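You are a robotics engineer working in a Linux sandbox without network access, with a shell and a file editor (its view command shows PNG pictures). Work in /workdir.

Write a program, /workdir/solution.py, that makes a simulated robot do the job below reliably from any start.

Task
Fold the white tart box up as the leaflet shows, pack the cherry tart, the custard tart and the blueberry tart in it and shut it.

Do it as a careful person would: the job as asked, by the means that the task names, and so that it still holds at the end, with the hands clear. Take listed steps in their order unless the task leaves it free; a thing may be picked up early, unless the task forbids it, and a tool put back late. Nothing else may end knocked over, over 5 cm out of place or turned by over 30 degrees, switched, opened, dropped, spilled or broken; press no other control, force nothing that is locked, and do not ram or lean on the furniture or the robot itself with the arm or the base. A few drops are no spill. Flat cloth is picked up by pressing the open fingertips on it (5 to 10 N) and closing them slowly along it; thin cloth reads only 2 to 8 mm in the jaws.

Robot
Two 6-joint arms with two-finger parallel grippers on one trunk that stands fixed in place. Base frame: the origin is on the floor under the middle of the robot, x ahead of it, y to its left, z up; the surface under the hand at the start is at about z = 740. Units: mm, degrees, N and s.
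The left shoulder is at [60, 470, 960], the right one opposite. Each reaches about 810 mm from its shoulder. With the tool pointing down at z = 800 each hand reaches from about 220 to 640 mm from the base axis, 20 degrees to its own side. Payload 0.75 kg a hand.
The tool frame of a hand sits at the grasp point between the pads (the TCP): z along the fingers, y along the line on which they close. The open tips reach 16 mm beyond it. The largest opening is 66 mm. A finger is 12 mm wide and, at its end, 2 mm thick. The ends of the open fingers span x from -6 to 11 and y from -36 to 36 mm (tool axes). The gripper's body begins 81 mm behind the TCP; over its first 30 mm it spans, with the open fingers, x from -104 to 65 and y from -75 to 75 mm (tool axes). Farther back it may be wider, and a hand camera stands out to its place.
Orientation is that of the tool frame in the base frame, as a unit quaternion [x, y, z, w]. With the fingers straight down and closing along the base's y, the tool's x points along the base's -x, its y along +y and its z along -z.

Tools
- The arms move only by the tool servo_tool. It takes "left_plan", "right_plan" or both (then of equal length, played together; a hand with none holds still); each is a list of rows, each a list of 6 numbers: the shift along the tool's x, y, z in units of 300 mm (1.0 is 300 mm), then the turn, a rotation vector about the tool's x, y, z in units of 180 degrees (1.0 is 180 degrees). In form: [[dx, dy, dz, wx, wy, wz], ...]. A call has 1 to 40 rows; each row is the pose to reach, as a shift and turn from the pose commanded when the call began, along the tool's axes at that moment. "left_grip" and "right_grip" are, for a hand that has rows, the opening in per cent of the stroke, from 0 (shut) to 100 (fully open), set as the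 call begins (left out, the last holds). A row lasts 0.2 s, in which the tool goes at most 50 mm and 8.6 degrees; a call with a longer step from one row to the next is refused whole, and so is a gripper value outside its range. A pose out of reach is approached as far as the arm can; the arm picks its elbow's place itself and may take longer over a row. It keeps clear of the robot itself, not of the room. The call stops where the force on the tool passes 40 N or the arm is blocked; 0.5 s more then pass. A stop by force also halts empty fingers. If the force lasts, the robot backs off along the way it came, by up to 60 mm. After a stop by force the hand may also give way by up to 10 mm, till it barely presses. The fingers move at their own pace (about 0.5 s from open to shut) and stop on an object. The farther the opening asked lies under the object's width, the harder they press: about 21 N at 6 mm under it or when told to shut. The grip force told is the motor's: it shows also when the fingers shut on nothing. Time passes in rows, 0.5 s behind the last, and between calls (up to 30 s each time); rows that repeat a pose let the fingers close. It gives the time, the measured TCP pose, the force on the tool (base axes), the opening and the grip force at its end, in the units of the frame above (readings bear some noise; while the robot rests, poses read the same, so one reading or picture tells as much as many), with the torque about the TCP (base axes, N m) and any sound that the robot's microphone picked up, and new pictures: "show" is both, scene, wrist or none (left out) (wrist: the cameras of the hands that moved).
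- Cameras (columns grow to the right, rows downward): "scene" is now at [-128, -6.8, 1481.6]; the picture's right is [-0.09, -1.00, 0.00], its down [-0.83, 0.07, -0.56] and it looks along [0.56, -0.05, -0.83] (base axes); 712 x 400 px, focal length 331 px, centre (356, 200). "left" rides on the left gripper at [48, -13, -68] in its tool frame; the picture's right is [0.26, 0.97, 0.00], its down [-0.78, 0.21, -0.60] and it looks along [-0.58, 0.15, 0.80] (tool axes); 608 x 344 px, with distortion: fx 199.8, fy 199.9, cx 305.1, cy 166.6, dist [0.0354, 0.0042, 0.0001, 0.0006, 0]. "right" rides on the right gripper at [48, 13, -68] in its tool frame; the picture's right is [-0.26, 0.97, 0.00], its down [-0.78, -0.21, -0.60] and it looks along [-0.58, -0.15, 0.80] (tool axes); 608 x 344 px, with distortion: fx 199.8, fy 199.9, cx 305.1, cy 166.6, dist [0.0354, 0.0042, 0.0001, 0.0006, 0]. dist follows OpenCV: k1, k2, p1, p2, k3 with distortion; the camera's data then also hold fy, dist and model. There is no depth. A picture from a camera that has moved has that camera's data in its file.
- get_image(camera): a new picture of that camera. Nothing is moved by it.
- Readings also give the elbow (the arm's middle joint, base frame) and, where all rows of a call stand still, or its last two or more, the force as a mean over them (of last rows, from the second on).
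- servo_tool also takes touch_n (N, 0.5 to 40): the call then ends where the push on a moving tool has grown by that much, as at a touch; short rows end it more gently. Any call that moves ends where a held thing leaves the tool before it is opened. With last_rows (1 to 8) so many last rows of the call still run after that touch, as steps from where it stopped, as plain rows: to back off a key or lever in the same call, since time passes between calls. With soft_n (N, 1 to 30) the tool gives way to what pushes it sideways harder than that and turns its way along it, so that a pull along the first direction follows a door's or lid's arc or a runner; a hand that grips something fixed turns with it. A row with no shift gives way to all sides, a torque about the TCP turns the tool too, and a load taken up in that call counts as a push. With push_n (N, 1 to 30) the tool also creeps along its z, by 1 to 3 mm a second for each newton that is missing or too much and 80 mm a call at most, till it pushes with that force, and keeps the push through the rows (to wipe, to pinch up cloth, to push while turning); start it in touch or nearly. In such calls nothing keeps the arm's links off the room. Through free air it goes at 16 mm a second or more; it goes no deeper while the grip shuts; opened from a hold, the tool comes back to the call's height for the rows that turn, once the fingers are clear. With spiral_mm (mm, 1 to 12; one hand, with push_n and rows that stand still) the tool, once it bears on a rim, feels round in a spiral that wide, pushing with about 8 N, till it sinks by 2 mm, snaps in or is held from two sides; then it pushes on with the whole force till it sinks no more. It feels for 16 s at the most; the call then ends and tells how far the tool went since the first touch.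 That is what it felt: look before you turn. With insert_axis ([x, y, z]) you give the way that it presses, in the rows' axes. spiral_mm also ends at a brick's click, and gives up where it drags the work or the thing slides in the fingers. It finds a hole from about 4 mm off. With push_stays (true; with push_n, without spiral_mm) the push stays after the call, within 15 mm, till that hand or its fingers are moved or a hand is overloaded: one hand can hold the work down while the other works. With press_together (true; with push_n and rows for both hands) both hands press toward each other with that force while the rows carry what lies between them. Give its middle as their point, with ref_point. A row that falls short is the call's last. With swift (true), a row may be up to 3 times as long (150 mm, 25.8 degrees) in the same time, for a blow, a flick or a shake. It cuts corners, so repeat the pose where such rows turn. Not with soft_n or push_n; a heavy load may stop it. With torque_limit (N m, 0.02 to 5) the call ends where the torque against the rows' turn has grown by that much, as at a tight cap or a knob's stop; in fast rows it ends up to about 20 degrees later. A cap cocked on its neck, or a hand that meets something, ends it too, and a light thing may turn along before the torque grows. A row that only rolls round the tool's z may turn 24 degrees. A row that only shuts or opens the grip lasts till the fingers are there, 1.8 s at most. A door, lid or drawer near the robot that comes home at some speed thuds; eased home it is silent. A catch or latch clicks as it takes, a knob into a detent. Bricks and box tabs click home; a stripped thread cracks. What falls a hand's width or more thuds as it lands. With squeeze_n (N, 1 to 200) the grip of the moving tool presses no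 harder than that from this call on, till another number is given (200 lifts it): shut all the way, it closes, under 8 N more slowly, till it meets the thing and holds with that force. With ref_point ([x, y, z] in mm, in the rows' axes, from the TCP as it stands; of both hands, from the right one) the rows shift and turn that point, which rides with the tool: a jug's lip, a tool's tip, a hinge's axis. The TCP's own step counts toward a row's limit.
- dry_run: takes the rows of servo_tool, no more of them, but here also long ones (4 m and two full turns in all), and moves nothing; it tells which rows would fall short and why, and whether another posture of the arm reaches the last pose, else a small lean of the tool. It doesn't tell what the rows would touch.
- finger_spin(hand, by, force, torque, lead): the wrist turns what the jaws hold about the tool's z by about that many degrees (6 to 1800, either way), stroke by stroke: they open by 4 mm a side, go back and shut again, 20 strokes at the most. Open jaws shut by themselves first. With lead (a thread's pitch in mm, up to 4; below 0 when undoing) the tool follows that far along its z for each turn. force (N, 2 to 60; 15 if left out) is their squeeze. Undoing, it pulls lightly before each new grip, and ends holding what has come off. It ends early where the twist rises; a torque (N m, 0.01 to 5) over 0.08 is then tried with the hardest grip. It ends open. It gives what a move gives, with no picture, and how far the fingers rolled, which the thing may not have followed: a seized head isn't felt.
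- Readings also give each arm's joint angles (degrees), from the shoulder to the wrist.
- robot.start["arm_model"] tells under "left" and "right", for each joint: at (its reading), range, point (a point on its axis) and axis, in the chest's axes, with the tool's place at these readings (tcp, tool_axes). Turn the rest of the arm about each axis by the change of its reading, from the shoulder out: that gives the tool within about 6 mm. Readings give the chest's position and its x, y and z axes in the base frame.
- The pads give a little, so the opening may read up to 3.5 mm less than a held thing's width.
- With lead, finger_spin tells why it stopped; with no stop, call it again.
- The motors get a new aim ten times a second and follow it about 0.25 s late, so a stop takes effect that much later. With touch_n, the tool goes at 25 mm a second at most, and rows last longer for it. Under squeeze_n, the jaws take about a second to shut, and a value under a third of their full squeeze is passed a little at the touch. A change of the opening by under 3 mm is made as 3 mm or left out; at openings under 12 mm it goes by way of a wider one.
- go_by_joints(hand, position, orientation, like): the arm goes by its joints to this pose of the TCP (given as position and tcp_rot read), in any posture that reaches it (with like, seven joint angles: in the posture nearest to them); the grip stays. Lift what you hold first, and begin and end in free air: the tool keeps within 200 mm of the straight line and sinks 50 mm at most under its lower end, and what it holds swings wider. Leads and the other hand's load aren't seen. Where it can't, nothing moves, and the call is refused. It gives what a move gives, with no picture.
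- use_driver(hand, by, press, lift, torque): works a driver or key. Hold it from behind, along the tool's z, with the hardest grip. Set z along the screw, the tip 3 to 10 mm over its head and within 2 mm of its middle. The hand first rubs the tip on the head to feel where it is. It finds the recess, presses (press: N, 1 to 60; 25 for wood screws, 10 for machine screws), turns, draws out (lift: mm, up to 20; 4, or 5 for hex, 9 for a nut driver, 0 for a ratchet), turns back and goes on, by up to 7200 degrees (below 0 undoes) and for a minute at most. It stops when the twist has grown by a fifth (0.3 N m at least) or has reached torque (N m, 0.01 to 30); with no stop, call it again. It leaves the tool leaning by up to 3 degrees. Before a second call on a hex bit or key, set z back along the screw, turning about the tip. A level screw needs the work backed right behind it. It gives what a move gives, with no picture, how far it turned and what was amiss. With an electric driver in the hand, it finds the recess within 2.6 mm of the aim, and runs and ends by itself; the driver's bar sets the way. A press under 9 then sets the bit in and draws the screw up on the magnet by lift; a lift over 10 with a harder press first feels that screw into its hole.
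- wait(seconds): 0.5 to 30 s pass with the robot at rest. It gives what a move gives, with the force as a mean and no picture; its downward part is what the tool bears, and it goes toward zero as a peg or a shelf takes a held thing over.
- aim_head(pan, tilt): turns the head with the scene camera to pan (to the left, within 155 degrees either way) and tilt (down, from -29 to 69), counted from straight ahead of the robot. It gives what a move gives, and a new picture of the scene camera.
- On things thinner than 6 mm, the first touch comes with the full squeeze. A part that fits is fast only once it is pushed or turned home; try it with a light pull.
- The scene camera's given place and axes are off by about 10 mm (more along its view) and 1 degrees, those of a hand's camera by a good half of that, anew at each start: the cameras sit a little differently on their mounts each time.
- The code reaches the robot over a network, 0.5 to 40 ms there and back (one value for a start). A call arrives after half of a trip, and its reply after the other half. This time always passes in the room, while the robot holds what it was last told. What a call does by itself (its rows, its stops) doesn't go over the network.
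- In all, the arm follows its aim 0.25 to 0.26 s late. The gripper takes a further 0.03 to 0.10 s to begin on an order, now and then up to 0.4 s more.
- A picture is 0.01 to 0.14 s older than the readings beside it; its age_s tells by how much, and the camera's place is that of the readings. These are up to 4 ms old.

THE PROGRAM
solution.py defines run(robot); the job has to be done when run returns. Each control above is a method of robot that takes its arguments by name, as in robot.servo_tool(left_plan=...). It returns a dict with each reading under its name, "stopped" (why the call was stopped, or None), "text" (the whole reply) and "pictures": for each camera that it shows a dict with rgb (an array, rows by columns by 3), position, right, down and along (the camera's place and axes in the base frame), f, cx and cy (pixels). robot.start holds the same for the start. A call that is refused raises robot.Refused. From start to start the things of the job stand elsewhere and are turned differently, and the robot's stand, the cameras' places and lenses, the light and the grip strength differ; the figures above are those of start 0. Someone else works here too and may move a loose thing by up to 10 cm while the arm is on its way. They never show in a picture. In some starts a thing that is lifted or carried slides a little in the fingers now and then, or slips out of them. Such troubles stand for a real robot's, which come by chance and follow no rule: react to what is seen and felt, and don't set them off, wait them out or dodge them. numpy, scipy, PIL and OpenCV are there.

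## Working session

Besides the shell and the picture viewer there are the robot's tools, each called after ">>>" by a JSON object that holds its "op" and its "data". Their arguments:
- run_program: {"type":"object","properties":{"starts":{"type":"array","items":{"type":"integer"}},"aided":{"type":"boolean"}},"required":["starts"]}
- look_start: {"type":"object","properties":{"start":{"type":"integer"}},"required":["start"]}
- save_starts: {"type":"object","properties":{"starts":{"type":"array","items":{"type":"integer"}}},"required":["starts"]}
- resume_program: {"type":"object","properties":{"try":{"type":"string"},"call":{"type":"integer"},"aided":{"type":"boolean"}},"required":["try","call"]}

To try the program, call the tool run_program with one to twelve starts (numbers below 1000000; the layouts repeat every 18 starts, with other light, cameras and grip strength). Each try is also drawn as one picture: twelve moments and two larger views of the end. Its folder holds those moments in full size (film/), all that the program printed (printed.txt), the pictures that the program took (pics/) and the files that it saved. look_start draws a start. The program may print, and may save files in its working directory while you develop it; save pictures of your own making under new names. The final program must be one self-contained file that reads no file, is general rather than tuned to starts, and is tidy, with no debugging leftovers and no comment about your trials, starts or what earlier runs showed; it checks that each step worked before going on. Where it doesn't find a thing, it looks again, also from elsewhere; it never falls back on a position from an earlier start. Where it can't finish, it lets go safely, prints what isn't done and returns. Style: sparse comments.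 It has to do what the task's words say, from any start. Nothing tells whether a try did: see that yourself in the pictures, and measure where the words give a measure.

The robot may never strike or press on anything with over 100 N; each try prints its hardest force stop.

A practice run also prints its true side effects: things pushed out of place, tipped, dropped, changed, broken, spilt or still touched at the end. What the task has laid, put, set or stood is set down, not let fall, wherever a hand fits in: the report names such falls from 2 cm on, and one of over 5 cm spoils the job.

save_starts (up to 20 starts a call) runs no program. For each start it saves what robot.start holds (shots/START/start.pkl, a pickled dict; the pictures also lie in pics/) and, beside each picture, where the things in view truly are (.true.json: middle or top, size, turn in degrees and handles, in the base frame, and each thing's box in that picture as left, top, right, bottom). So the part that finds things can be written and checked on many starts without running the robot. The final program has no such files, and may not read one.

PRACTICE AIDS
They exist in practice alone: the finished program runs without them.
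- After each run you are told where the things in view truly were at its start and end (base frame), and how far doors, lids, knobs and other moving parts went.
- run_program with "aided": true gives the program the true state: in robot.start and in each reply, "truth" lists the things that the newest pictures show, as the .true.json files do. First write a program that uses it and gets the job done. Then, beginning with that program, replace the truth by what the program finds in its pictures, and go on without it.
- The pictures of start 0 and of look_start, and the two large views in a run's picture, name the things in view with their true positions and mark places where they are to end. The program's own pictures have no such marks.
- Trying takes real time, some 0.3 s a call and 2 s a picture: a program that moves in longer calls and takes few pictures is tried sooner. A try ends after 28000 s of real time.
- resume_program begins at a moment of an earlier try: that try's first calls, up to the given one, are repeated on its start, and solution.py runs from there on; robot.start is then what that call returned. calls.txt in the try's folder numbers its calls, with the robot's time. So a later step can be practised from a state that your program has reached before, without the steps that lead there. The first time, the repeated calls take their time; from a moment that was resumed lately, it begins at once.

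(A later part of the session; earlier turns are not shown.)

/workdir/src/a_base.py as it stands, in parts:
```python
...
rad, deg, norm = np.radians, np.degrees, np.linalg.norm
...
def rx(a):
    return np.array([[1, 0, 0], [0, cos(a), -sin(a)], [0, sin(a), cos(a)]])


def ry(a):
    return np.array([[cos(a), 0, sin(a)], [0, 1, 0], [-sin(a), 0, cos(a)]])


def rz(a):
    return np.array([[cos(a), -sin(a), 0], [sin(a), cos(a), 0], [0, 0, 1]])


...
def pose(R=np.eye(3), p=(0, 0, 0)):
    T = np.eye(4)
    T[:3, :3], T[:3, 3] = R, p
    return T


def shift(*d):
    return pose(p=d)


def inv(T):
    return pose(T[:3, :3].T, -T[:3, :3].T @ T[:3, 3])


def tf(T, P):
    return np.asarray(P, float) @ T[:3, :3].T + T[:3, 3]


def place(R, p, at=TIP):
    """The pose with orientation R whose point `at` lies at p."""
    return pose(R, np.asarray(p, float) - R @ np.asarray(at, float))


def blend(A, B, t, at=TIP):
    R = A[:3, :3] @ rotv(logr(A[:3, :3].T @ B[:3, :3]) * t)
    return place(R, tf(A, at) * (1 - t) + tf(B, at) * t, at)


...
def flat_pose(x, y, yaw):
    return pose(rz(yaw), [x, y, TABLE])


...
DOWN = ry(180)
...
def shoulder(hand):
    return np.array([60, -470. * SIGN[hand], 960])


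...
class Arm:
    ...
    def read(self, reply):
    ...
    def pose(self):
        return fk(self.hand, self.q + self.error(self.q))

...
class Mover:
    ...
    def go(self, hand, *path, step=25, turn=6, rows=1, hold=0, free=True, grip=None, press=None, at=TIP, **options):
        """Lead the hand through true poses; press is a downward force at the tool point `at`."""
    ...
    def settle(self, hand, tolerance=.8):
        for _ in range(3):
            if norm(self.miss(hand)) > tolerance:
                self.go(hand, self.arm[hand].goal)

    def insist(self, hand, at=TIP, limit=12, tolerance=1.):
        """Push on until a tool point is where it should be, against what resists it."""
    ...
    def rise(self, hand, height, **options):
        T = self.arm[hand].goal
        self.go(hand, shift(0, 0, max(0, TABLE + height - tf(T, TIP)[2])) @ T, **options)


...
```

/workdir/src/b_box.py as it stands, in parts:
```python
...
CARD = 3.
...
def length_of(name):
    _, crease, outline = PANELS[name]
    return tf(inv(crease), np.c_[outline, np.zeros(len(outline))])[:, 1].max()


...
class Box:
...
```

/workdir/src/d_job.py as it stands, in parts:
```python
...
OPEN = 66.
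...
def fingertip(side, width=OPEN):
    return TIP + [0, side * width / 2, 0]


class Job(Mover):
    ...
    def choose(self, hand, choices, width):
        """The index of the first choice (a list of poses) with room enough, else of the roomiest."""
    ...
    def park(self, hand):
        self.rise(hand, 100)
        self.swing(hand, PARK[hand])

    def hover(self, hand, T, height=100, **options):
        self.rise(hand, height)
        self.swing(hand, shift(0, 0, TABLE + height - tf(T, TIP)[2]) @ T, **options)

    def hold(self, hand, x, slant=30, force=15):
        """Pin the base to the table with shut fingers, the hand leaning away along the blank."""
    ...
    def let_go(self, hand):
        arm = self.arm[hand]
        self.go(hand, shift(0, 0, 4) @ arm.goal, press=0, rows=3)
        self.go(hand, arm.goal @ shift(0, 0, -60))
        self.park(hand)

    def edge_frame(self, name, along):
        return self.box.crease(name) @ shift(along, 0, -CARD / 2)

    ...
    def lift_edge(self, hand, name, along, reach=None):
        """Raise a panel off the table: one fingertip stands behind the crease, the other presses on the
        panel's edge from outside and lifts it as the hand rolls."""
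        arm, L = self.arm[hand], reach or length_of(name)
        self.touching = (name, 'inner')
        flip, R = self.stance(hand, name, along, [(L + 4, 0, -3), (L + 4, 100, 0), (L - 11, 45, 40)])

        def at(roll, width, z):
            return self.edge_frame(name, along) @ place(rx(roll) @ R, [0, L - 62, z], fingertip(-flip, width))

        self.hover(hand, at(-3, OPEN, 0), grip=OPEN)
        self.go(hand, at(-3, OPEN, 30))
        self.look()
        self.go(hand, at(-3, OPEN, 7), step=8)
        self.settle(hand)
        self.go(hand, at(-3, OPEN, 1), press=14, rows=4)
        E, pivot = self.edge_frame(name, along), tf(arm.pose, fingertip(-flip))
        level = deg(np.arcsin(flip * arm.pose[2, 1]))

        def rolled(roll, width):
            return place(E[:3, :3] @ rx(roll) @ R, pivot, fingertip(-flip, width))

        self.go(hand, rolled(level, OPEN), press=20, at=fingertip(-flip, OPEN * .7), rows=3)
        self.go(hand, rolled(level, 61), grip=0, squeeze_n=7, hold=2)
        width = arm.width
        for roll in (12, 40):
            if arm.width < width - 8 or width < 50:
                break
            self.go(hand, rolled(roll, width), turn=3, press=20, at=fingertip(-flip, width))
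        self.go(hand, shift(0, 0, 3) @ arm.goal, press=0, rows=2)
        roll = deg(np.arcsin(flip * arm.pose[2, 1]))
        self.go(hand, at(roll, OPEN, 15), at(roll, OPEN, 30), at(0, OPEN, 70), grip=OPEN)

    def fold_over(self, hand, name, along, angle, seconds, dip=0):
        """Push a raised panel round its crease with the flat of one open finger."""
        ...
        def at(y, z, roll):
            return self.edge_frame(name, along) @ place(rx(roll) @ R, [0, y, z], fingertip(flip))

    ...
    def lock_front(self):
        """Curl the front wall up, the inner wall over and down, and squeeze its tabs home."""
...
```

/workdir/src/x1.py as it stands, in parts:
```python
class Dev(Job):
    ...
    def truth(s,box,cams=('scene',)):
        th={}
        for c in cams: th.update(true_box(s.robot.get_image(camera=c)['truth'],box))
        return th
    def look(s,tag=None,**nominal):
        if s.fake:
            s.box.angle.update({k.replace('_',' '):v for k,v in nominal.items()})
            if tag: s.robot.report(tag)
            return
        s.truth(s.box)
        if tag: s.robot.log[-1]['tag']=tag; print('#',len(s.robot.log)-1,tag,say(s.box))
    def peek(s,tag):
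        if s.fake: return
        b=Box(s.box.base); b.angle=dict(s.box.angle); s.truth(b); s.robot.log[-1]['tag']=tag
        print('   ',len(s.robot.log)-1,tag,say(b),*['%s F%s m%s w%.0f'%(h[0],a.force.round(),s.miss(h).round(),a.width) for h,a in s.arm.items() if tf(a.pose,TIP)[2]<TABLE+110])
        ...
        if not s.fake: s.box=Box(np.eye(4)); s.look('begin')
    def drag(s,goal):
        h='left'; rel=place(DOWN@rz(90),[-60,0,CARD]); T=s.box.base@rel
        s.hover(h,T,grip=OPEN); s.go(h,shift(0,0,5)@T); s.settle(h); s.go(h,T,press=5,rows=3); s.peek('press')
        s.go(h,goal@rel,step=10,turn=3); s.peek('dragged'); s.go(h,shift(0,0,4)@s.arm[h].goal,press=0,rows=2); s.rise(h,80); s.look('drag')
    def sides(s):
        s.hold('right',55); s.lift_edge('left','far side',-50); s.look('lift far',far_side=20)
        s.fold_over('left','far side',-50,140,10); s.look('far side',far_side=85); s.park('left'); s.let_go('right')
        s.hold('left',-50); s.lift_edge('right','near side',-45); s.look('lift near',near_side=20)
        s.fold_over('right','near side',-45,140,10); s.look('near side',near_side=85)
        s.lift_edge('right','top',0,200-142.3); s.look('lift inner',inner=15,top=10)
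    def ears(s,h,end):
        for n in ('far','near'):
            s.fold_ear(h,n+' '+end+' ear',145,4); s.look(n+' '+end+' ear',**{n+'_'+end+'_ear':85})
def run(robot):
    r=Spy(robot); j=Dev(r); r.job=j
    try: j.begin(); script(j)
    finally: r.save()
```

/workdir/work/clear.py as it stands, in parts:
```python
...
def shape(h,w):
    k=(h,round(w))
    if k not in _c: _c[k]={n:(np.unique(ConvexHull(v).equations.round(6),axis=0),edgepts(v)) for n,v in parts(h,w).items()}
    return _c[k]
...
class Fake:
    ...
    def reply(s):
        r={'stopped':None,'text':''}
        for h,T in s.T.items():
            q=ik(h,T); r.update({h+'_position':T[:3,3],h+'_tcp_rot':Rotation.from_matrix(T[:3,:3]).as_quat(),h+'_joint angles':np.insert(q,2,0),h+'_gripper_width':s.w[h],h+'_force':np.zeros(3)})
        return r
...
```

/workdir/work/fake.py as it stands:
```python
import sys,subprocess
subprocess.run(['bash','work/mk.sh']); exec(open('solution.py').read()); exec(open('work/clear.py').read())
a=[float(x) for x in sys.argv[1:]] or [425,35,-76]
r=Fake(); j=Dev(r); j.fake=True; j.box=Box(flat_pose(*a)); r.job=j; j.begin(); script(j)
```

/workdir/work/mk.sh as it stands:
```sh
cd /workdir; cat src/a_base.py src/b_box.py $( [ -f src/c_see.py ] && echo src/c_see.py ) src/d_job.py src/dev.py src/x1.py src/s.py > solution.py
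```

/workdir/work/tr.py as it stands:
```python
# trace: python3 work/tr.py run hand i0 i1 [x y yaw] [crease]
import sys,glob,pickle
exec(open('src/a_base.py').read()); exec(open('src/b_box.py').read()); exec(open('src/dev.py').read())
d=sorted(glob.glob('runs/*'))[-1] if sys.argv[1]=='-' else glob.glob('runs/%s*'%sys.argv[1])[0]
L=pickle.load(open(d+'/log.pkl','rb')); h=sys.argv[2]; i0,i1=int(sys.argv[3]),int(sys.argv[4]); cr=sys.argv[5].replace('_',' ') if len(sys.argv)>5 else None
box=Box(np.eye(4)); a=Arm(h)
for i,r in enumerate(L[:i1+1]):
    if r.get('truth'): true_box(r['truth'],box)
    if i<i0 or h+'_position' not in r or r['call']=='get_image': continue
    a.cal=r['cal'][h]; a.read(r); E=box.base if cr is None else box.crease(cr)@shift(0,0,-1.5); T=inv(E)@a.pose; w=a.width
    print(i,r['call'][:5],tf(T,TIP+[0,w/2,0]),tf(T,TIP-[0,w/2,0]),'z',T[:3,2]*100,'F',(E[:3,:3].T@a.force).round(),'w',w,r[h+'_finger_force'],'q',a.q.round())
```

```bash
cd /workdir; python3 - <<'E'
s=open('src/d_job.py').read()
s=s.replace("[(L + 4, 0, -3), (L + 4, 100, 0), (L - 11, 45, 40)]","[(L + 4, 0, -4), (L + 4, 100, 0), (L - 11, 45, 36)]")
s=s.replace('''        self.hover(hand, at(-3, OPEN, 0), grip=OPEN)
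        self.go(hand, at(-3, OPEN, 30))
        self.look()
        self.go(hand, at(-3, OPEN, 7), step=8)
        self.settle(hand)
        self.go(hand, at(-3, OPEN, 1), press=14, rows=4)''','''        self.hover(hand, at(-4, OPEN, 0), grip=OPEN)
        self.go(hand, at(-4, OPEN, 30))
        self.look()
        self.go(hand, at(-4, OPEN, 9), step=8)
        self.settle(hand)
        self.go(hand, at(-4, OPEN, 3.5), press=11, rows=4)''')
s=s.replace("for roll in (12, 40):","for roll in (10, 22, 36):").replace("OPEN * .7","OPEN * .6")
open('src/d_job.py','w').write(s)
s=open('src/x1.py').read()
a=s.index('    def drag('); b=s.index('    def ears(')
s=s[:a]+'''    def drag(s,goal):
        h='left'; spot=[-113,111,CARD]
        opts=[place(rz(a)@ry(0)@DOWN,spot) for a in (50,230,130,310)]
        for k in range(2):
            B=s.box.base; rel=opts[s.choose(h,[[blend(B@r,goal@r,t) for t in (0,.5,1)] for r in opts],50)]; T=B@rel
            s.hover(h,T,40 if k else 100,grip=50); s.go(h,shift(0,0,6)@T); s.settle(h); s.go(h,T,press=8,rows=3); s.peek('press')
            s.go(h,goal@rel,step=10,turn=3); s.peek('dragged'); s.insist(h); s.peek('insisted')
            s.arm[h].goal=s.arm[h].pose; s.go(h,shift(0,0,4)@s.arm[h].goal,press=0,rows=1); s.rise(h,40); s.look('drag')
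    def lift(s,h,name,along,reach=None,see=None):
        for k in range(3):
            s.lift_edge(h,name,along,reach); s.look('lift '+name,**{(see or name).replace(' ','_'):18})
            if s.box.angle[see or name]>8: break
    def sides(s):
        s.lift('left','far side',-65); s.park('left'); s.lift('right','near side',-20); s.lift('right','top',0,200-142.3,'inner')
        s.hold('right',55)
        s.fold_over('left','far side',-55,140,10); s.look('far side',far_side=85); s.park('left'); s.let_go('right')
        s.hold('left',-50); s.look()
        s.fold_over('right','near side',-55,140,10); s.look('near side',near_side=85)
'''+s[b:]
open('src/x1.py','w').write(s)
E
cat > src/s.py <<'E'
def script(s):
    s.park('right')
    s.drag(flat_pose(410,35,-76))
    s.sides(); s.ears('right','front'); s.lock_front(); s.look('locked',front=90,top=90,inner=90)
    s.park('right'); s.let_go('left'); s.look('end')
E
python3 work/fake.py 410 35 -76
```

```text
drag                   t=  9 
drag                   t= 15 
lift far side          t= 31 joint 10 l J2
lift near side         t= 52 joint 9 r J2
lift top               t= 74 joint 9 r J2
far side               t=109 joint 8 l J2 | hands 34 cam
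near side              t=150 hands 37 cam
far front ear          t=170 hands 28 rail | box 12 r finger-1/far side
near front ear         t=183 hands 33 rail | box 10 r finger+1/near side
locked                 t=214 box 9 r finger+1/far front ear
end                    t=224 
```

>>> {"op": "run_program", "data": {"starts": [8], "aided": true}}

```text
start 8: the program crashed; ended at 245 s after 188 calls; force stops 1, the hardest at 40 N; side effects: tart box is still touched; picture: runs/024_start8/film.png
truly, at the start (base frame, mm): white tart box middle [397.0, 5.0, 741.0], turned -4.0 degrees; cherry tart middle [278.0, -252.0, 751.0], turned 103.0 degrees; white tart box inside top [397.0, 6.0, 743.0], turned -4.0 degrees; custard tart middle [487.0, -296.0, 751.0], turned 114.0 degrees; blueberry tart middle [589.0, -265.0, 751.0], turned 117.0 degrees; white tart box left side middle [286.0, 12.0, 741.0], turned to -0.0 degrees (shut 90.0, open 0.0); white tart box left back ear middle [294.0, 127.0, 741.0], turned to 0.0 degrees (shut 90.0, open 0.0); white tart box left front ear middle [279.0, -103.0, 741.0], turned to -0.0 degrees (shut 90.0, open 0.0); white tart box back wall middle [404.0, 120.0, 741.0], turned to -0.0 degrees (shut 90.0, open 0.0); white tart box inner wall middle [385.0, -170.0, 741.0], turned to -0.0 degrees (shut 90.0, open 0.0); white tart box front wall middle [389.0, -111.0, 741.0], turned to -0.0 degrees (shut 90.0, open 0.0); white tart box wall top middle [387.0, -141.0, 741.0], turned to -0.0 degrees (shut 90.0, open 0.0); white tart box left lid wing middle [312.0, 240.0, 741.0], turned to 0.0 degrees (shut 90.0, open 0.0); white tart box right side middle [507.0, -3.0, 741.0], turned to -0.0 degrees (shut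 90.0, open 0.0); white tart box lid middle [411.0, 230.0, 741.0], turned to 0.0 degrees (shut 90.0, open 0.0); white tart box right back ear middle [514.0, 112.0, 741.0], turned to 0.0 degrees (shut 90.0, open 0.0)
truly, at the end (base frame, mm): white tart box middle [375.0, 7.0, 741.0], turned 10.0 degrees; cherry tart middle [278.0, -252.0, 751.0], turned 103.0 degrees; white tart box inside top [375.0, 9.0, 743.0], turned 10.0 degrees; custard tart middle [487.0, -296.0, 751.0], turned 114.0 degrees; blueberry tart middle [589.0, -265.0, 751.0], turned 117.0 degrees; white tart box right front ear middle [504.0, -86.0, 747.0], turned to -0.7 degrees (shut 90.0, open 0.0); white tart box back wall middle [355.0, 121.0, 742.0], turned to 0.0 degrees (shut 90.0, open 0.0); white tart box right side middle [484.0, 27.0, 747.0], turned to 12.2 degrees (shut 90.0, open 0.0); white tart box left back ear middle [246.0, 101.0, 742.0], turned to 0.0 degrees (shut 90.0, open 0.0); white tart box right back ear middle [463.0, 140.0, 747.0], turned to 0.0 degrees (shut 90.0, open 0.0); white tart box left side middle [266.0, -12.0, 742.0], turned to 0.0 degrees (shut 90.0, open 0.0); white tart box front wall middle [396.0, -107.0, 742.0], turned to 0.0 degrees (shut 90.0, open 0.0); white tart box wall top middle [401.0, -136.0, 742.0], turned to -0.2 degrees (shut 90.0, open 0.0); white tart box inner wall middle [406.0, -165.0, 742.0], turned to 0.2 degrees (shut 90.0, open 0.0); white tart box lid middle [335.0, 230.0, 742.0], turned to -0.0 degrees (shut 90.0, open 0.0); white tart box left lid wing middle [236.0, 216.0, 742.0], turned to 0.0 degrees (shut 90.0, open 0.0)
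truly, parts that move: white tart box left side turns from 90 (shut) to 0 (open) degrees: -0 at the start, -0 to 0.1 on the way, 0 at the end; white tart box left back ear turns from 90 (shut) to 0 (open) degrees: 0 at the start, 0 to 0 on the way, 0 at the end; white tart box left front ear turns from 90 (shut) to 0 (open) degrees: -0 at the start, -0 to -0 on the way, 0 at the end; white tart box back wall turns from 90 (shut) to 0 (open) degrees: -0 at the start, -0 to -0 on the way, 0 at the end; white tart box inner wall turns from 90 (shut) to 0 (open) degrees: -0 at the start, -0 to 0.2 on the way, 0.2 at the end; white tart box front wall turns from 90 (shut) to 0 (open) degrees: -0 at the start, -0 to -0 on the way, 0 at the end; white tart box wall top turns from 90 (shut) to 0 (open) degrees: -0 at the start, -0.2 to 0.1 on the way, -0.2 at the end; white tart box left lid wing turns from 90 (shut) to 0 (open) degrees: 0 at the start, 0 to 0 on the way, 0 at the end
9
    15 dragged (394.6 27.9 -84.1)  l F[ 5. -6.  8.] m[-6. -8. -2.] w50
    20 insisted (397.3 25.7 -83.3)  l F[-2.  1. -1.] m[-5.  2. -7.] w50
# 23 drag (397.3 25.7 -83.3) 
    31 press (397.3 25.7 -83.5)  l F[-3.  4. 20.] m[-1.  1. -2.] w50
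    33 dragged (396.9 31.8 -80.6)  l F[ 5. -5.  7.] m[-6. -6. -2.] w50
    38 insisted (396.5 29.1 -80.2)  l F[ 5. -1.  4.] m[ 0. 13. -9.] w50
# 41 drag (395.8 29.3 -80.1) 
# 58 lift far side (393.3 30.5 -78.9) fs=16
# 75 lift near side (387.8 28.4 -79.5) fs=16
# 90 lift near side (383.1 24.9 -79.9) fs=16
# 105 lift near side (377.8 20.6 -80.5) fs=16
# 120 lift top (377.0 16.2 -80.6) fs=16
# 133 lift top (376.9 11.7 -80.7) fs=16
# 145 lift top (376.8 7.2 -81.0) fs=16
    159 far side (374.7 8.5 -79.6) fs=16 l F[-2.  1. -1.] m[ 0. -0. -2.] w66 r F[-3. -2. 26.] m[-2.  0. -1.] w0
# 162 far side (374.7 8.7 -79.6) fs=16
    182 near side (374.9 8.0 -79.7) fs=16 l F[-2.  3. 24.] m[ 0.  0. -3.] w0 r F[-2. -2.  0.] m[ 1.  1. -0.] w66
# 185 near side (375.1 7.9 -79.8) fs=16
  NOTE 188 ['stopped in row 5 (right hand): the force on the tool passed its limit at 40 N (the readings are from after the stop); the commanded pose is now the measured one'] stopped in row 5 (right hand): the force on the tool passed its limit at 40 N (the readings are from after the stop); the commanded pose is now the measured one
Traceback (most recent call last):
  File "solution.py", line 739, in run
    try: j.begin(); script(j)
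                    ~~~~~~^^^
  File "solution.py", line 744, in script
    s.sides(); s.ears('right','front'); s.lock_front(); s.look('locked',front=90,top=90,inner=90)
               ~~~~~~^^^^^^^^^^^^^^^^^
  File "solution.py", line 736, in ears
    s.fold_ear(h,n+' '+end+' ear',145,4); s.look(n+' '+end+' ear',**{n+'_'+end+'_ear':85})
    ~~~~~~~~~~^^^^^^^^^^^^^^^^^^^^^^^^^^
  File "solution.py", line 608, in fold_ear
    self.go(hand, path[0])
    ~~~~~~~^^^^^^^^^^^^^^^
  File "solution.py", line 285, in go
    raise Stopped('the %s hand was stopped (%s)' % (hand, reply['stopped'] or 'out of reach'))
<run_path>.Stopped: the right hand was stopped (stopped in row 5 (right hand): the force on the tool passed its limit at 40 N (the readings are from after the stop); the commanded pose is now the measured one)
```

```bash
cd /workdir; head -5 runs/024_start8/printed.txt; python3 work/tr.py - left 12 20 | cut -c1-150; python3 work/tr.py - left 48 57 far_side; python3 work/tr.py - right 66 74 near_side;  python3 work/tr.py - right 112 119 top; python3 work/tr.py - left 153 160 far_side
```

```text
# 3 begin (396.6 4.6 -93.7) 
    13 press (398.5 3.4 -94.3)  l F[-5.  6. 23.] m[-1. -0. -2.] w49
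    15 dragged (394.6 27.9 -84.1)  l F[ 5. -6.  8.] m[-6. -8. -2.] w50
    20 insisted (397.3 25.7 -83.3)  l F[-2.  1. -1.] m[-5.  2. -7.] w50
# 23 drag (397.3 25.7 -83.3) 
12 servo [-133.4   91.3    1. ] [-96.5 122.9   0.9] z [  -0.1   -0.3 -100. ] F [-5. -6. 23.] w 48.6 0.0 q [37. 62. 45.  3. 73. 75.]
14 servo [-142.1   84.8    0.7] [-108.7  121.4    0.8] z [   0.4    0.  -100. ] F [6. 4. 8.] w 49.5 0.0 q [35. 48. 73.  4. 58. 89.]
16 servo [-157.8   94.4    3.1] [-124.1  131.5    2.1] z [  -1.1   -1.5 -100. ] F [-1. -1.  0.] w 50.1 0.0 q [32. 48. 73.  3. 60. 88.]
17 servo [-155.4   96.1    1.4] [-122.7  132.5    0.4] z [  -1.3   -1.5 -100. ] F [-8. -6. 19.] w 48.9 0.0 q [33. 49. 71.  3. 60. 89.]
18 servo [-146.7   86.7    2.3] [-113.2  124.     1.1] z [  -2.1   -1.4 -100. ] F [ 0. -1. -1.] w 50.1 0.0 q [34. 49. 71.  3. 61. 91.]
19 servo [-147.4   87.2    2.9] [-113.3  123.9    1.6] z [  -1.8   -1.7 -100. ] F [-1. -2. -1.] w 50.1 0.1 q [34. 49. 71.  3. 61. 89.]
48 servo [-64.8  57.    5.8] [-65.   -8.8  10.6] z [ -0.   -7.3 -99.7] F [ 0. -1. -2.] w 66.0 0.0 q [ 38.  59.  50.   7.  73. -42.]
49 servo [-66.1  56.9   4.6] [-65.9  -8.9   9.4] z [ -0.3  -7.2 -99.7] F [ 3.  4. -2.] w 66.0 0.0 q [ 38.  59.  51.   7.  73. -42.]
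50 servo [-67.3  56.6  -2.2] [-66.8  -8.    2.2] z [ -0.9  -6.7 -99.8] F [-8. -8. 22.] w 64.8 0.0 q [ 38.  59.  51.   6.  72. -41.]
51 servo [-67.   56.6  -2.1] [-67.7  -8.7   1.4] z [ -1.1  -5.3 -99.9] F [ 2. -0. 19.] w 65.4 0.0 q [ 38.  59.  52.   5.  71. -42.]
52 servo [-67.8  53.8  -2.1] [-68.6  -3.4   0.8] z [ -0.6  -5.  -99.9] F [ 4.  4. 16.] w 57.3 6.3 q [ 38.  59.  52.   5.  71. -42.]
53 servo [-67.6  52.7  10.8] [-68.1  -3.2   1. ] z [  0.2  17.3 -98.5] F [ 5.  5. 18.] w 56.7 4.4 q [ 42.  51.  68.  -6.  55. -32.]
54 servo [-67.4  48.1  21.9] [-67.7  -3.7   1.3] z [  0.3  36.9 -93. ] F [ 5.  6. 16.] w 55.8 6.5 q [ 46.  46.  78. -22.  46. -16.]
55 servo [-67.3  41.5  32.4] [-67.5  -2.1   1.4] z [  1.   57.9 -81.5] F [ 4.  6. 14.] w 53.4 5.3 q [ 51.  45.  86. -46.  42.   8.]
56 servo [-67.2  31.   29. ] [-67.9   1.    7.5] z [ -0.   58.2 -81.3] F [ 2.  1. -2.] w 36.9 0.2 q [ 51.  44.  86. -46.  43.   8.]
57 servo [-60.5  59.8  68.6] [-62.2  -6.1  68.6] z [  -0.2    0.  -100. ] F [-4. -3.  1.] w 66.0 0.0 q [ 39.  51.  54.   3.  75. -40.]
66 servo [-18.8  -9.2   9.4] [-18.9  56.7   4.8] z [ 27.8  -6.7 -95.8] F [ 2. -1. -2.] w 66.0 0.1 q [ 61.  39.  94.  11.  32. 129.]
67 servo [-19.   -9.3   9.4] [-19.1  56.6   4.7] z [ 27.7  -6.8 -95.9] F [ 2. -1. -2.] w 66.0 0.0 q [ 61.  39.  94.  11.  32. 129.]
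68 servo [-19.   -9.2   9.5] [-19.2  56.6   4.8] z [ 27.7  -6.8 -95.9] F [ 1. -2. -2.] w 66.0 0.1 q [ 61.  39.  94.  11.  32. 129.]
69 servo [-20.8  -8.    4.9] [-20.3  57.9   0.7] z [ 27.1  -6.3 -96. ] F [-7.  5. 25.] w 66.0 0.0 q [ 61.  39.  94.  11.  32. 130.]
70 servo [-22.8  -7.6   3.9] [-20.6  57.7   0.6] z [ 27.6  -5.8 -95.9] F [ 4. -4. 17.] w 65.4 0.0 q [ 61.  39.  94.  12.  32. 130.]
71 servo [-23.   -6.7   3.5] [-21.9  54.7   0.9] z [ 26.7  -4.5 -96.3] F [-7.  6. 33.] w 61.5 8.2 q [ 61.  39.  93.  12.  33. 130.]
72 servo [-23.4  -6.7   3.5] [-23.7  38.2  11.5] z [ 27.3  17.1 -94.7] F [ 1. -3. 23.] w 45.6 0.9 q [ 56.  44.  83.  21.  50. 122.]
73 servo [-21.9  -3.4   9.9] [-22.2  28.2  15.4] z [ 27.7  16.6 -94.7] F [ 1. -1. -1.] w 32.1 0.1 q [ 56.  44.  83.  21.  50. 122.]
74 servo [-19.5 -13.5  67.2] [-20.2  52.5  67.5] z [ 27.3   0.8 -96.2] F [ 3. -2. -1.] w 66.0 0.1 q [ 60.  33.  90.  12.  45. 130.]
112 servo [-0.7 62.5  4.3] [-0.7 -3.   8.8] z [ -0.1  -6.8 -99.8] F [-3. -1. -1.] w 65.7 0.1 q [  43.   38.   92.    2.   46. -149.]
113 servo [-0.3 61.4  4.5] [-0.4 -4.2  9.2] z [ -0.1  -7.1 -99.7] F [-3. -2. -1.] w 65.7 0.1 q [  43.   38.   93.    2.   46. -150.]
114 servo [ 3.  62.1 -1.4] [ 2.7 -3.5  3. ] z [  0.9  -6.6 -99.8] F [ 4.  2. 22.] w 65.7 0.3 q [  43.   39.   93.    2.   46. -149.]
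115 servo [ 3.2 61.9 -1.5] [ 4.4 -2.8  2.6] z [ -0.2  -6.3 -99.8] F [-5. -4. 12.] w 64.8 0.1 q [  43.   38.   94.    2.   45. -150.]
116 servo [ 3.5 61.3 -1.6] [4.5 3.2 1.4] z [  0.5  -5.2 -99.9] F [ 3.  4. 29.] w 58.2 7.1 q [  43.   39.   93.    1.   46. -150.]
117 servo [ 4.4 36.8  7.5] [4.5 3.1 1.5] z [ -0.1  17.5 -98.5] F [-4. -5. 20.] w 34.2 1.0 q [  49.   43.   83.  -12.   59. -135.]
118 servo [ 0.9 29.5 14.1] [ 0.9 10.  10.7] z [ -0.1  17.4 -98.5] F [-0.  1. -2.] w 19.8 0.1 q [  49.   43.   83.  -12.   60. -136.]
119 servo [-3.6 59.2 69.4] [-3.3 -6.8 69.5] z [   0.    -0.2 -100. ] F [-2. -2. -0.] w 66.0 0.0 q [  44.   32.   89.   -2.   58. -145.]
153 servo [-55.4  -6.2  11.5] [-55.4  59.4   4.5] z [ 13.7 -10.4 -98.5] F [ 1.  0. -2.] w 66.0 0.0 q [ 38.  56.  56.  14.  65. 135.]
154 servo [-53.9 -93.   32.2] [-52.7 -27.   32.2] z [ 13.7  -0.2 -99.1] F [1. 1. 0.] w 66.0 0.0 q [ 48.  40.  83.   9.  50. 146.]
155 servo [-51.9 -92.9  26.9] [-50.7 -26.9  27. ] z [ 13.9  -0.1 -99. ] F [-4. -1.  1.] w 66.0 0.2 q [ 48.  41.  82.   9.  49. 146.]
156 servo [-53.  -93.6  30.6] [-51.6 -27.6  30.8] z [ 13.9  -0.1 -99. ] F [ 4.  2. -3.] w 66.0 0.0 q [ 48.  40.  83.   9.  50. 146.]
157 servo [-56.2 -94.5  25.2] [-54.6 -28.6  24.9] z [ 13.1  -0.8 -99.1] F [-2. -1.  0.] w 66.0 0.1 q [ 48.  41.  83.   9.  49. 145.]
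158 servo [-52.  -91.4  30.8] [-50.3 -25.4  30.8] z [ 13.6  -0.3 -99.1] F [-2. -1. -1.] w 66.0 0.0 q [ 48.  41.  82.   9.  50. 145.]
160 wait [-50.8 -90.5  31.5] [-49.  -24.5  31.6] z [ 13.7  -0.2 -99.1] F [-2. -1.  0.] w 66.0 0.0 q [ 48.  41.  81.   9.  51. 145.]
```

```bash
cd /workdir; python3 work/tr.py - left 146 154 far_side; ls runs/024_start8/film; python3 - <<'E'
import pickle,cv2,numpy as np
L=pickle.load(open('runs/024_start8/log.pkl','rb'))
ims=[]
for i in (58,145,159,162):
    im=L[i]['pictures']['scene']['rgb'][170:310,190:400,::-1]; ims.append(cv2.resize(im,None,fx=3,fy=3,interpolation=cv2.INTER_CUBIC))
    print(i,[(t['name'][15:],t.get('now')) for t in L[i]['truth'] if 'right' in t['name']])
cv2.imwrite('work/a.png',np.vstack([np.hstack(ims[:2]),np.hstack(ims[2:])]))
E
```

```text
146 servo [-428.4  -66.2  193.4] [-363.1  -76.2  193.5] z [   0.3    0.4 -100. ] F [-0.  0. -1.] w 66.0 0.1 q [ 14. -12. 125.   3.  66.  15.]
147 servo [-428.4  -66.3  193.5] [-363.2  -76.3  193.6] z [   0.3    0.6 -100. ] F [-0.  0. -1.] w 66.0 0.1 q [ 14. -12. 125.   3.  66.  15.]
148 servo [-428.5  -66.4  193.5] [-363.2  -76.4  193.6] z [   0.3    0.6 -100. ] F [-1. -0.  1.] w 66.0 0.1 q [ 14. -12. 125.   3.  66.  15.]
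149 servo [-428.3  -66.1  193.5] [-363.1  -76.1  193.6] z [   0.3    0.6 -100. ] F [-2. -0.  0.] w 66.0 0.1 q [ 14. -12. 125.   3.  66.  15.]
150 servo [-427.3  -63.   189.8] [-362.1  -73.5  189.8] z [   0.1    0.2 -100. ] F [-0. -1. -0.] w 66.0 0.1 q [ 14. -11. 125.   3.  66.  15.]
151 servo [-58.5  -6.4  82. ] [-58.5  59.2  74.7] z [ 13.6 -10.9 -98.5] F [-4. -4.  1.] w 66.0 0.0 q [ 38.  50.  55.  14.  74. 136.]
152 servo [-56.7  -8.2   6.8] [-56.1  57.4  -0.5] z [ 13.4 -10.9 -98.5] F [0. 0. 1.] w 66.0 0.0 q [ 38.  56.  57.  14.  65. 134.]
153 servo [-55.4  -6.2  11.5] [-55.4  59.4   4.5] z [ 13.7 -10.4 -98.5] F [ 1.  0. -2.] w 66.0 0.0 q [ 38.  56.  56.  14.  65. 135.]
154 servo [-53.9 -93.   32.2] [-52.7 -27.   32.2] z [ 13.7  -0.2 -99.1] F [1. 1. 0.] w 66.0 0.0 q [ 48.  40.  83.   9.  50. 146.]
00_0s.png
01_13s.png
02_32s.png
03_50s.png
04_75s.png
05_90s.png
06_115s.png
07_136s.png
08_168s.png
09_191s.png
10_237s.png
11_245s.png
58 [('right side', 15.6), ('right back ear', 0.0), ('right front ear', 0.0), ('right lid wing', 0.1)]
145 [('right front ear', -0.0), ('right side', 15.6), ('right lid wing', 0.1)]
159 [('right side', 15.8), ('right back ear', 0.0), ('right front ear', -0.0)]
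162 [('right side', 15.8), ('right back ear', 0.0), ('right front ear', -0.0), ('right lid wing', 0.1)]
```

View /workdir/work/a.png

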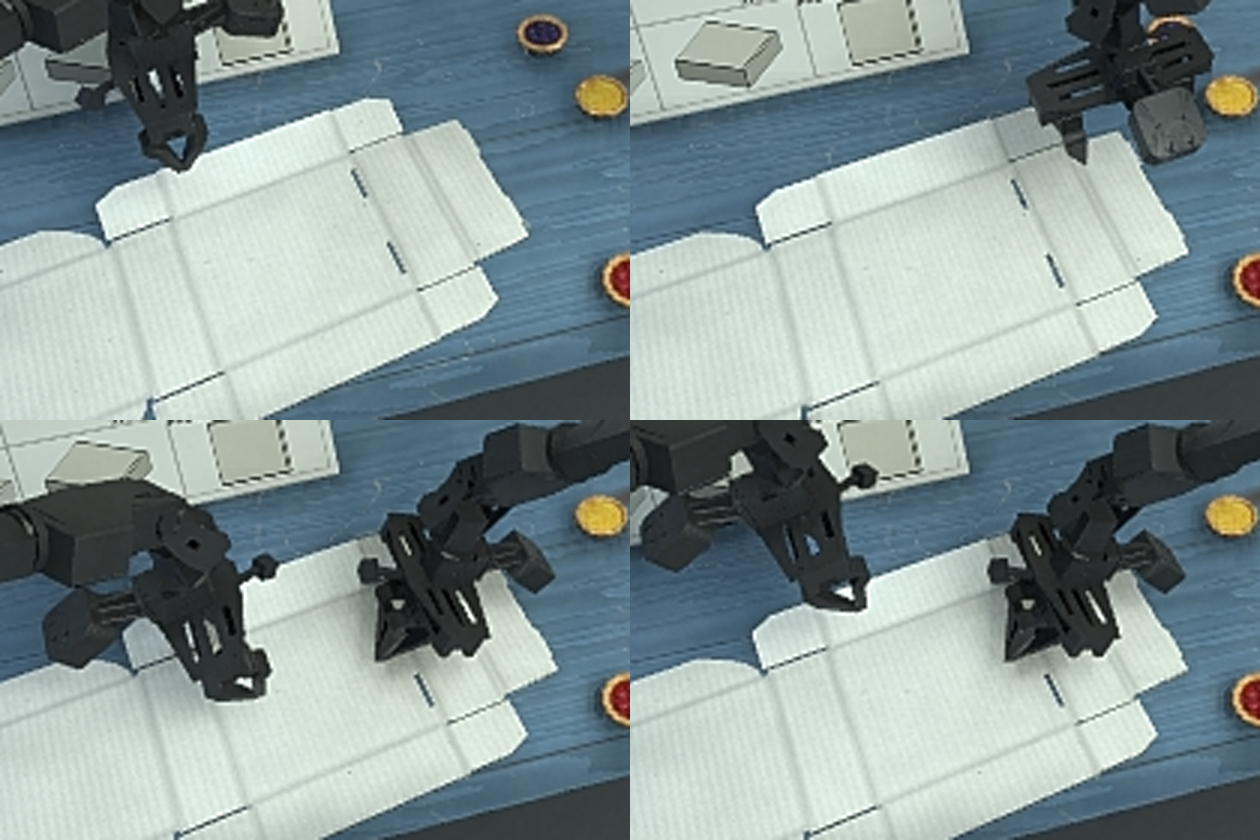

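```bash
cd /workdir; sed -n 60,68p runs/024_start8/calls.txt | cut -c1-120; cat > src/s.py <<'E'
def trial(s,hand,name,along,lean,flip,sq,share,L=None):
    arm,L=s.arm[hand],L or length_of(name); E=s.edge_frame(name,along)
    R=ry(lean*np.sign(E[:3,0]@(shoulder(hand)-E[:3,3])))@DOWN@rz(90-90*flip)
    at=lambda roll,w,z,y=L-62:E@place(rx(roll)@R,[0,y,z],fingertip(-flip,w))
    def rep(tag):
        b=Box(s.box.base); s.truth(b,(hand,)); s.robot.log[-1]['tag']=tag; T=inv(E)@arm.pose
        print(len(s.robot.log)-1,tag,tf(T,fingertip(flip,arm.width)),tf(T,fingertip(-flip,arm.width)),arm.width,s.reply[hand+'_finger_force'],arm.force,'blank',tf(inv(E),(b.base@inv(s.box.base)@E)[:3,3]),b.angle[name],b.angle['inner'])
    s.touching=(name,)
    s.hover(hand,at(-3,66,0),60,grip=66)
    s.go(hand,at(-4,66,15),at(-4,66,9),step=8,grip=66); s.settle(hand,1.2); rep('over')
    s.go(hand,at(-4,66,3.5),press=11,rows=4); rep('press')
    pivot=tf(arm.pose,fingertip(-flip)); level=deg(np.arcsin(flip*arm.pose[2,1]))
    rolled=lambda roll,w:place(E[:3,:3]@rx(roll)@R,pivot,fingertip(-flip,w))
    s.go(hand,rolled(level,66),press=20,at=fingertip(-flip,66*share),rows=3); rep('load')
    s.go(hand,rolled(level,61),grip=0,squeeze_n=sq,hold=2); w=arm.width; rep('squeeze')
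    for roll in (-1,1,8):
        s.go(hand,rolled(roll,w),turn=3,press=20,at=fingertip(-flip,w)); rep('roll%d'%roll)
    s.go(hand,shift(0,0,3)@rolled(0,w),press=0,rows=3); s.go(hand,at(0,66,14),grip=66); s.look('after')
def script(s):
    trial(s,'right','near side',-20,16,-1,7,.6)
    trial(s,'right','top',0,0,1,7,.6,57.7)
E
bash work/mk.sh; cat > work/zoom.py <<'E'
import sys,pickle,cv2,numpy as np,glob
d=sorted(glob.glob('runs/*'))[-1] if sys.argv[1]=='-' else glob.glob('runs/%s*'%sys.argv[1])[0]
L=pickle.load(open(d+'/log.pkl','rb')); c=sys.argv[2]; x0,y0,x1,y1=map(int,sys.argv[3].split(',')); sc=float(sys.argv[4])
idx=[int(i) for i in sys.argv[5].split(',')] if len(sys.argv)>5 else [i for i,r in enumerate(L) if 'tag' in r and c in r.get('pictures',{})]
ims=[cv2.resize(L[i]['pictures'][c]['rgb'][y0:y1,x0:x1,::-1],None,fx=sc,fy=sc,interpolation=cv2.INTER_CUBIC if sc>1 else cv2.INTER_AREA) for i in idx]
for i,im in zip(idx,ims): cv2.putText(im,'%d %s'%(i,L[i].get('tag','')),(4,14),0,.5,(0,0,255),1)
n=max(1,int(1300/ims[0].shape[1])); ims+=[ims[0]*0]*(-len(ims)%n)
cv2.imwrite('work/a.png',np.vstack([np.hstack(ims[j:j+n]) for j in range(0,len(ims),n)]))
E
```

```text
60 57.2 s servo_tool
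61 57.9 s servo_tool
62 61.9 s servo_tool
63 63.0 s servo_tool
64 63.0 s get_image
65 64.1 s servo_tool
66 64.9 s servo_tool
67 65.6 s servo_tool
68 66.3 s servo_tool
```

>>> {"op": "resume_program", "data": {"try": "024_start8", "call": 64, "aided": true}}

```text
start 8: the program ran to its end; ended at 102 s after 44 calls; force stops 0; side effects: none; picture: runs/025_start8/film.png
truly, at the start (base frame, mm): white tart box middle [397.0, 5.0, 741.0], turned -4.0 degrees; cherry tart middle [278.0, -252.0, 751.0], turned 103.0 degrees; white tart box inside top [397.0, 6.0, 743.0], turned -4.0 degrees; custard tart middle [487.0, -296.0, 751.0], turned 114.0 degrees; blueberry tart middle [589.0, -265.0, 751.0], turned 117.0 degrees; white tart box left side middle [286.0, 12.0, 741.0], turned to -0.0 degrees (shut 90.0, open 0.0); white tart box left back ear middle [294.0, 127.0, 741.0], turned to 0.0 degrees (shut 90.0, open 0.0); white tart box left front ear middle [279.0, -103.0, 741.0], turned to -0.0 degrees (shut 90.0, open 0.0); white tart box back wall middle [404.0, 120.0, 741.0], turned to -0.0 degrees (shut 90.0, open 0.0); white tart box inner wall middle [385.0, -170.0, 741.0], turned to -0.0 degrees (shut 90.0, open 0.0); white tart box front wall middle [389.0, -111.0, 741.0], turned to -0.0 degrees (shut 90.0, open 0.0); white tart box wall top middle [387.0, -141.0, 741.0], turned to -0.0 degrees (shut 90.0, open 0.0); white tart box left lid wing middle [312.0, 240.0, 741.0], turned to 0.0 degrees (shut 90.0, open 0.0); white tart box right side middle [507.0, -3.0, 741.0], turned to -0.0 degrees (shut 90.0, open 0.0); white tart box lid middle [411.0, 230.0, 741.0], turned to 0.0 degrees (shut 90.0, open 0.0); white tart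 box right back ear middle [514.0, 112.0, 741.0], turned to 0.0 degrees (shut 90.0, open 0.0)
truly, at the end (base frame, mm): white tart box middle [383.0, 23.0, 742.0], turned 10.0 degrees; cherry tart middle [278.0, -252.0, 751.0], turned 103.0 degrees; white tart box inside top [383.0, 25.0, 743.0], turned 10.0 degrees; custard tart middle [487.0, -296.0, 751.0], turned 114.0 degrees; white tart box inner wall middle [413.0, -149.0, 742.0], turned to 0.5 degrees (shut 90.0, open 0.0); white tart box wall top middle [408.0, -120.0, 742.0], turned to -0.0 degrees (shut 90.0, open 0.0); white tart box front wall middle [403.0, -91.0, 742.0], turned to -0.0 degrees (shut 90.0, open 0.0); white tart box left front ear middle [294.0, -109.0, 742.0], turned to 0.0 degrees (shut 90.0, open 0.0); white tart box right front ear middle [511.0, -71.0, 749.0], turned to 0.0 degrees (shut 90.0, open 0.0); white tart box left side middle [274.0, 4.0, 742.0], turned to 0.2 degrees (shut 90.0, open 0.0); white tart box right side middle [491.0, 42.0, 749.0], turned to 15.6 degrees (shut 90.0, open 0.0); white tart box lid flap middle [325.0, 351.0, 742.0], turned to 0.0 degrees (shut 90.0, open 0.0); white tart box lid middle [344.0, 246.0, 741.0], turned to 0.0 degrees (shut 90.0, open 0.0); white tart box right lid wing middle [442.0, 267.0, 742.0], turned to 0.1 degrees (shut 90.0, open 0.0); white tart box left lid wing middle [244.0, 232.0, 742.0], turned to 0.0 degrees (shut 90.0, open 0.0); white tart box back wall middle [363.0, 137.0, 741.0], turned to 0.0 degrees (shut 90.0, open 0.0)
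truly, parts that move: white tart box left side turns from 90 (shut) to 0 (open) degrees: -0 at the start, -0 to 3.3 on the way, 0.2 at the end; white tart box left back ear turns from 90 (shut) to 0 (open) degrees: 0 at the start, 0 to 0 on the way, 0 at the end; white tart box left front ear turns from 90 (shut) to 0 (open) degrees: -0 at the start, -0 to -0 on the way, 0 at the end; white tart box back wall turns from 90 (shut) to 0 (open) degrees: -0 at the start, -0 to -0 on the way, 0 at the end; white tart box inner wall turns from 90 (shut) to 0 (open) degrees: -0 at the start, -0 to 7.9 on the way, 0.5 at the end; white tart box front wall turns from 90 (shut) to 0 (open) degrees: -0 at the start, -0.1 to -0 on the way, -0 at the end; white tart box wall top turns from 90 (shut) to 0 (open) degrees: -0 at the start, -0 to 0.8 on the way, -0 at the end; white tart box left lid wing turns from 90 (shut) to 0 (open) degrees: 0 at the start, 0 to 0 on the way, 0 at the end
# 3 begin (393.2 30.4 -78.8) fs=16
9 over [-0.3 56.6  4.4] [-0.4 -9.3  8.9] 66.0 0.0 [-0.9 -0.1 -2.3] blank [0. 0. 0.] 0.0 0.0
11 press [ 0.1 56.8  0.7] [-0.1 -9.   4.9] 66.0 0.0 [-2.7 -6.1 28.8] blank [0. 0. 0.] 0.0 0.0
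13 load [-0.1 56.9  0.7] [-2.3 -8.4  3.9] 65.4 0.1 [ 1.6  2.4 19.4] blank [0. 0. 0.] 0.0 0.0
15 squeeze [ 0.4 56.5  0.5] [-1.1 -5.2  3. ] 61.8 5.3 [-4.7 -7.  32.7] blank [0.7 2.5 0. ] 0.0 0.0
17 roll-1 [-1.3 54.5  2.9] [-1.4 -4.9  3.1] 59.4 5.1 [-3.9 -7.3 31.9] blank [0.7 2.5 0. ] 1.2 0.0
19 roll1 [-1.6 54.1  4.9] [-1.6 -5.2  3.3] 59.4 4.8 [-4.1 -5.2 31.1] blank [0.7 2.5 0. ] 3.3 0.0
21 roll8 [-2.7 35.3  8.6] [-2.8 -3.3  3.2] 39.0 1.7 [ 4.1  4.3 23.4] blank [0.  3.9 0. ] 0.2 0.0
# 24 after (383.0 24.6 -79.9) fs=16
29 over [-0.2 62.   4.7] [-0.1 -3.3  9.3] 65.4 0.1 [ 0.2  0.6 -1.8] blank [-0. -0.  0.] 0.0 0.0
31 press [ 0.3 62.2 -1.4] [ 0.4 -3.1  2.8] 65.4 0.1 [-2.  -2.  21.6] blank [-0. -0.  0.] 0.0 0.0
33 load [ 0.5 62.1 -1.5] [ 0.8 -2.9  2.1] 65.1 0.0 [ 1.   1.7 26. ] blank [-0. -0.  0.] 0.0 0.0
35 squeeze [ 0.3 61.5 -1.8] [0.5 2.1 1.2] 59.4 7.2 [-3.5 -5.6 30.6] blank [0.  0.2 0. ] 0.0 0.0
37 roll-1 [ 0.3 55.7  0.8] [0.6 2.3 1.5] 53.4 8.2 [-1.6 -2.5 29.9] blank [0.  0.2 0. ] 0.1 0.1
39 roll1 [ 0.6 54.9  2.5] [0.8 2.1 1.4] 52.8 6.2 [-3.3 -4.1 28.5] blank [0.  0.2 0. ] 0.1 1.6
41 roll8 [ 0.6 54.2  8.8] [0.8 2.1 1.7] 52.5 5.8 [-1.8 -3.2 27.3] blank [0.  0.2 0. ] 0.8 7.9
# 44 after (382.9 23.4 -80.0) fs=16
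```

```bash
cd /workdir; python3 work/zoom.py - right 170,130,440,250 2.3 9,13,15,17,19,21,33,35,37,41
```

```text
(no output)
```

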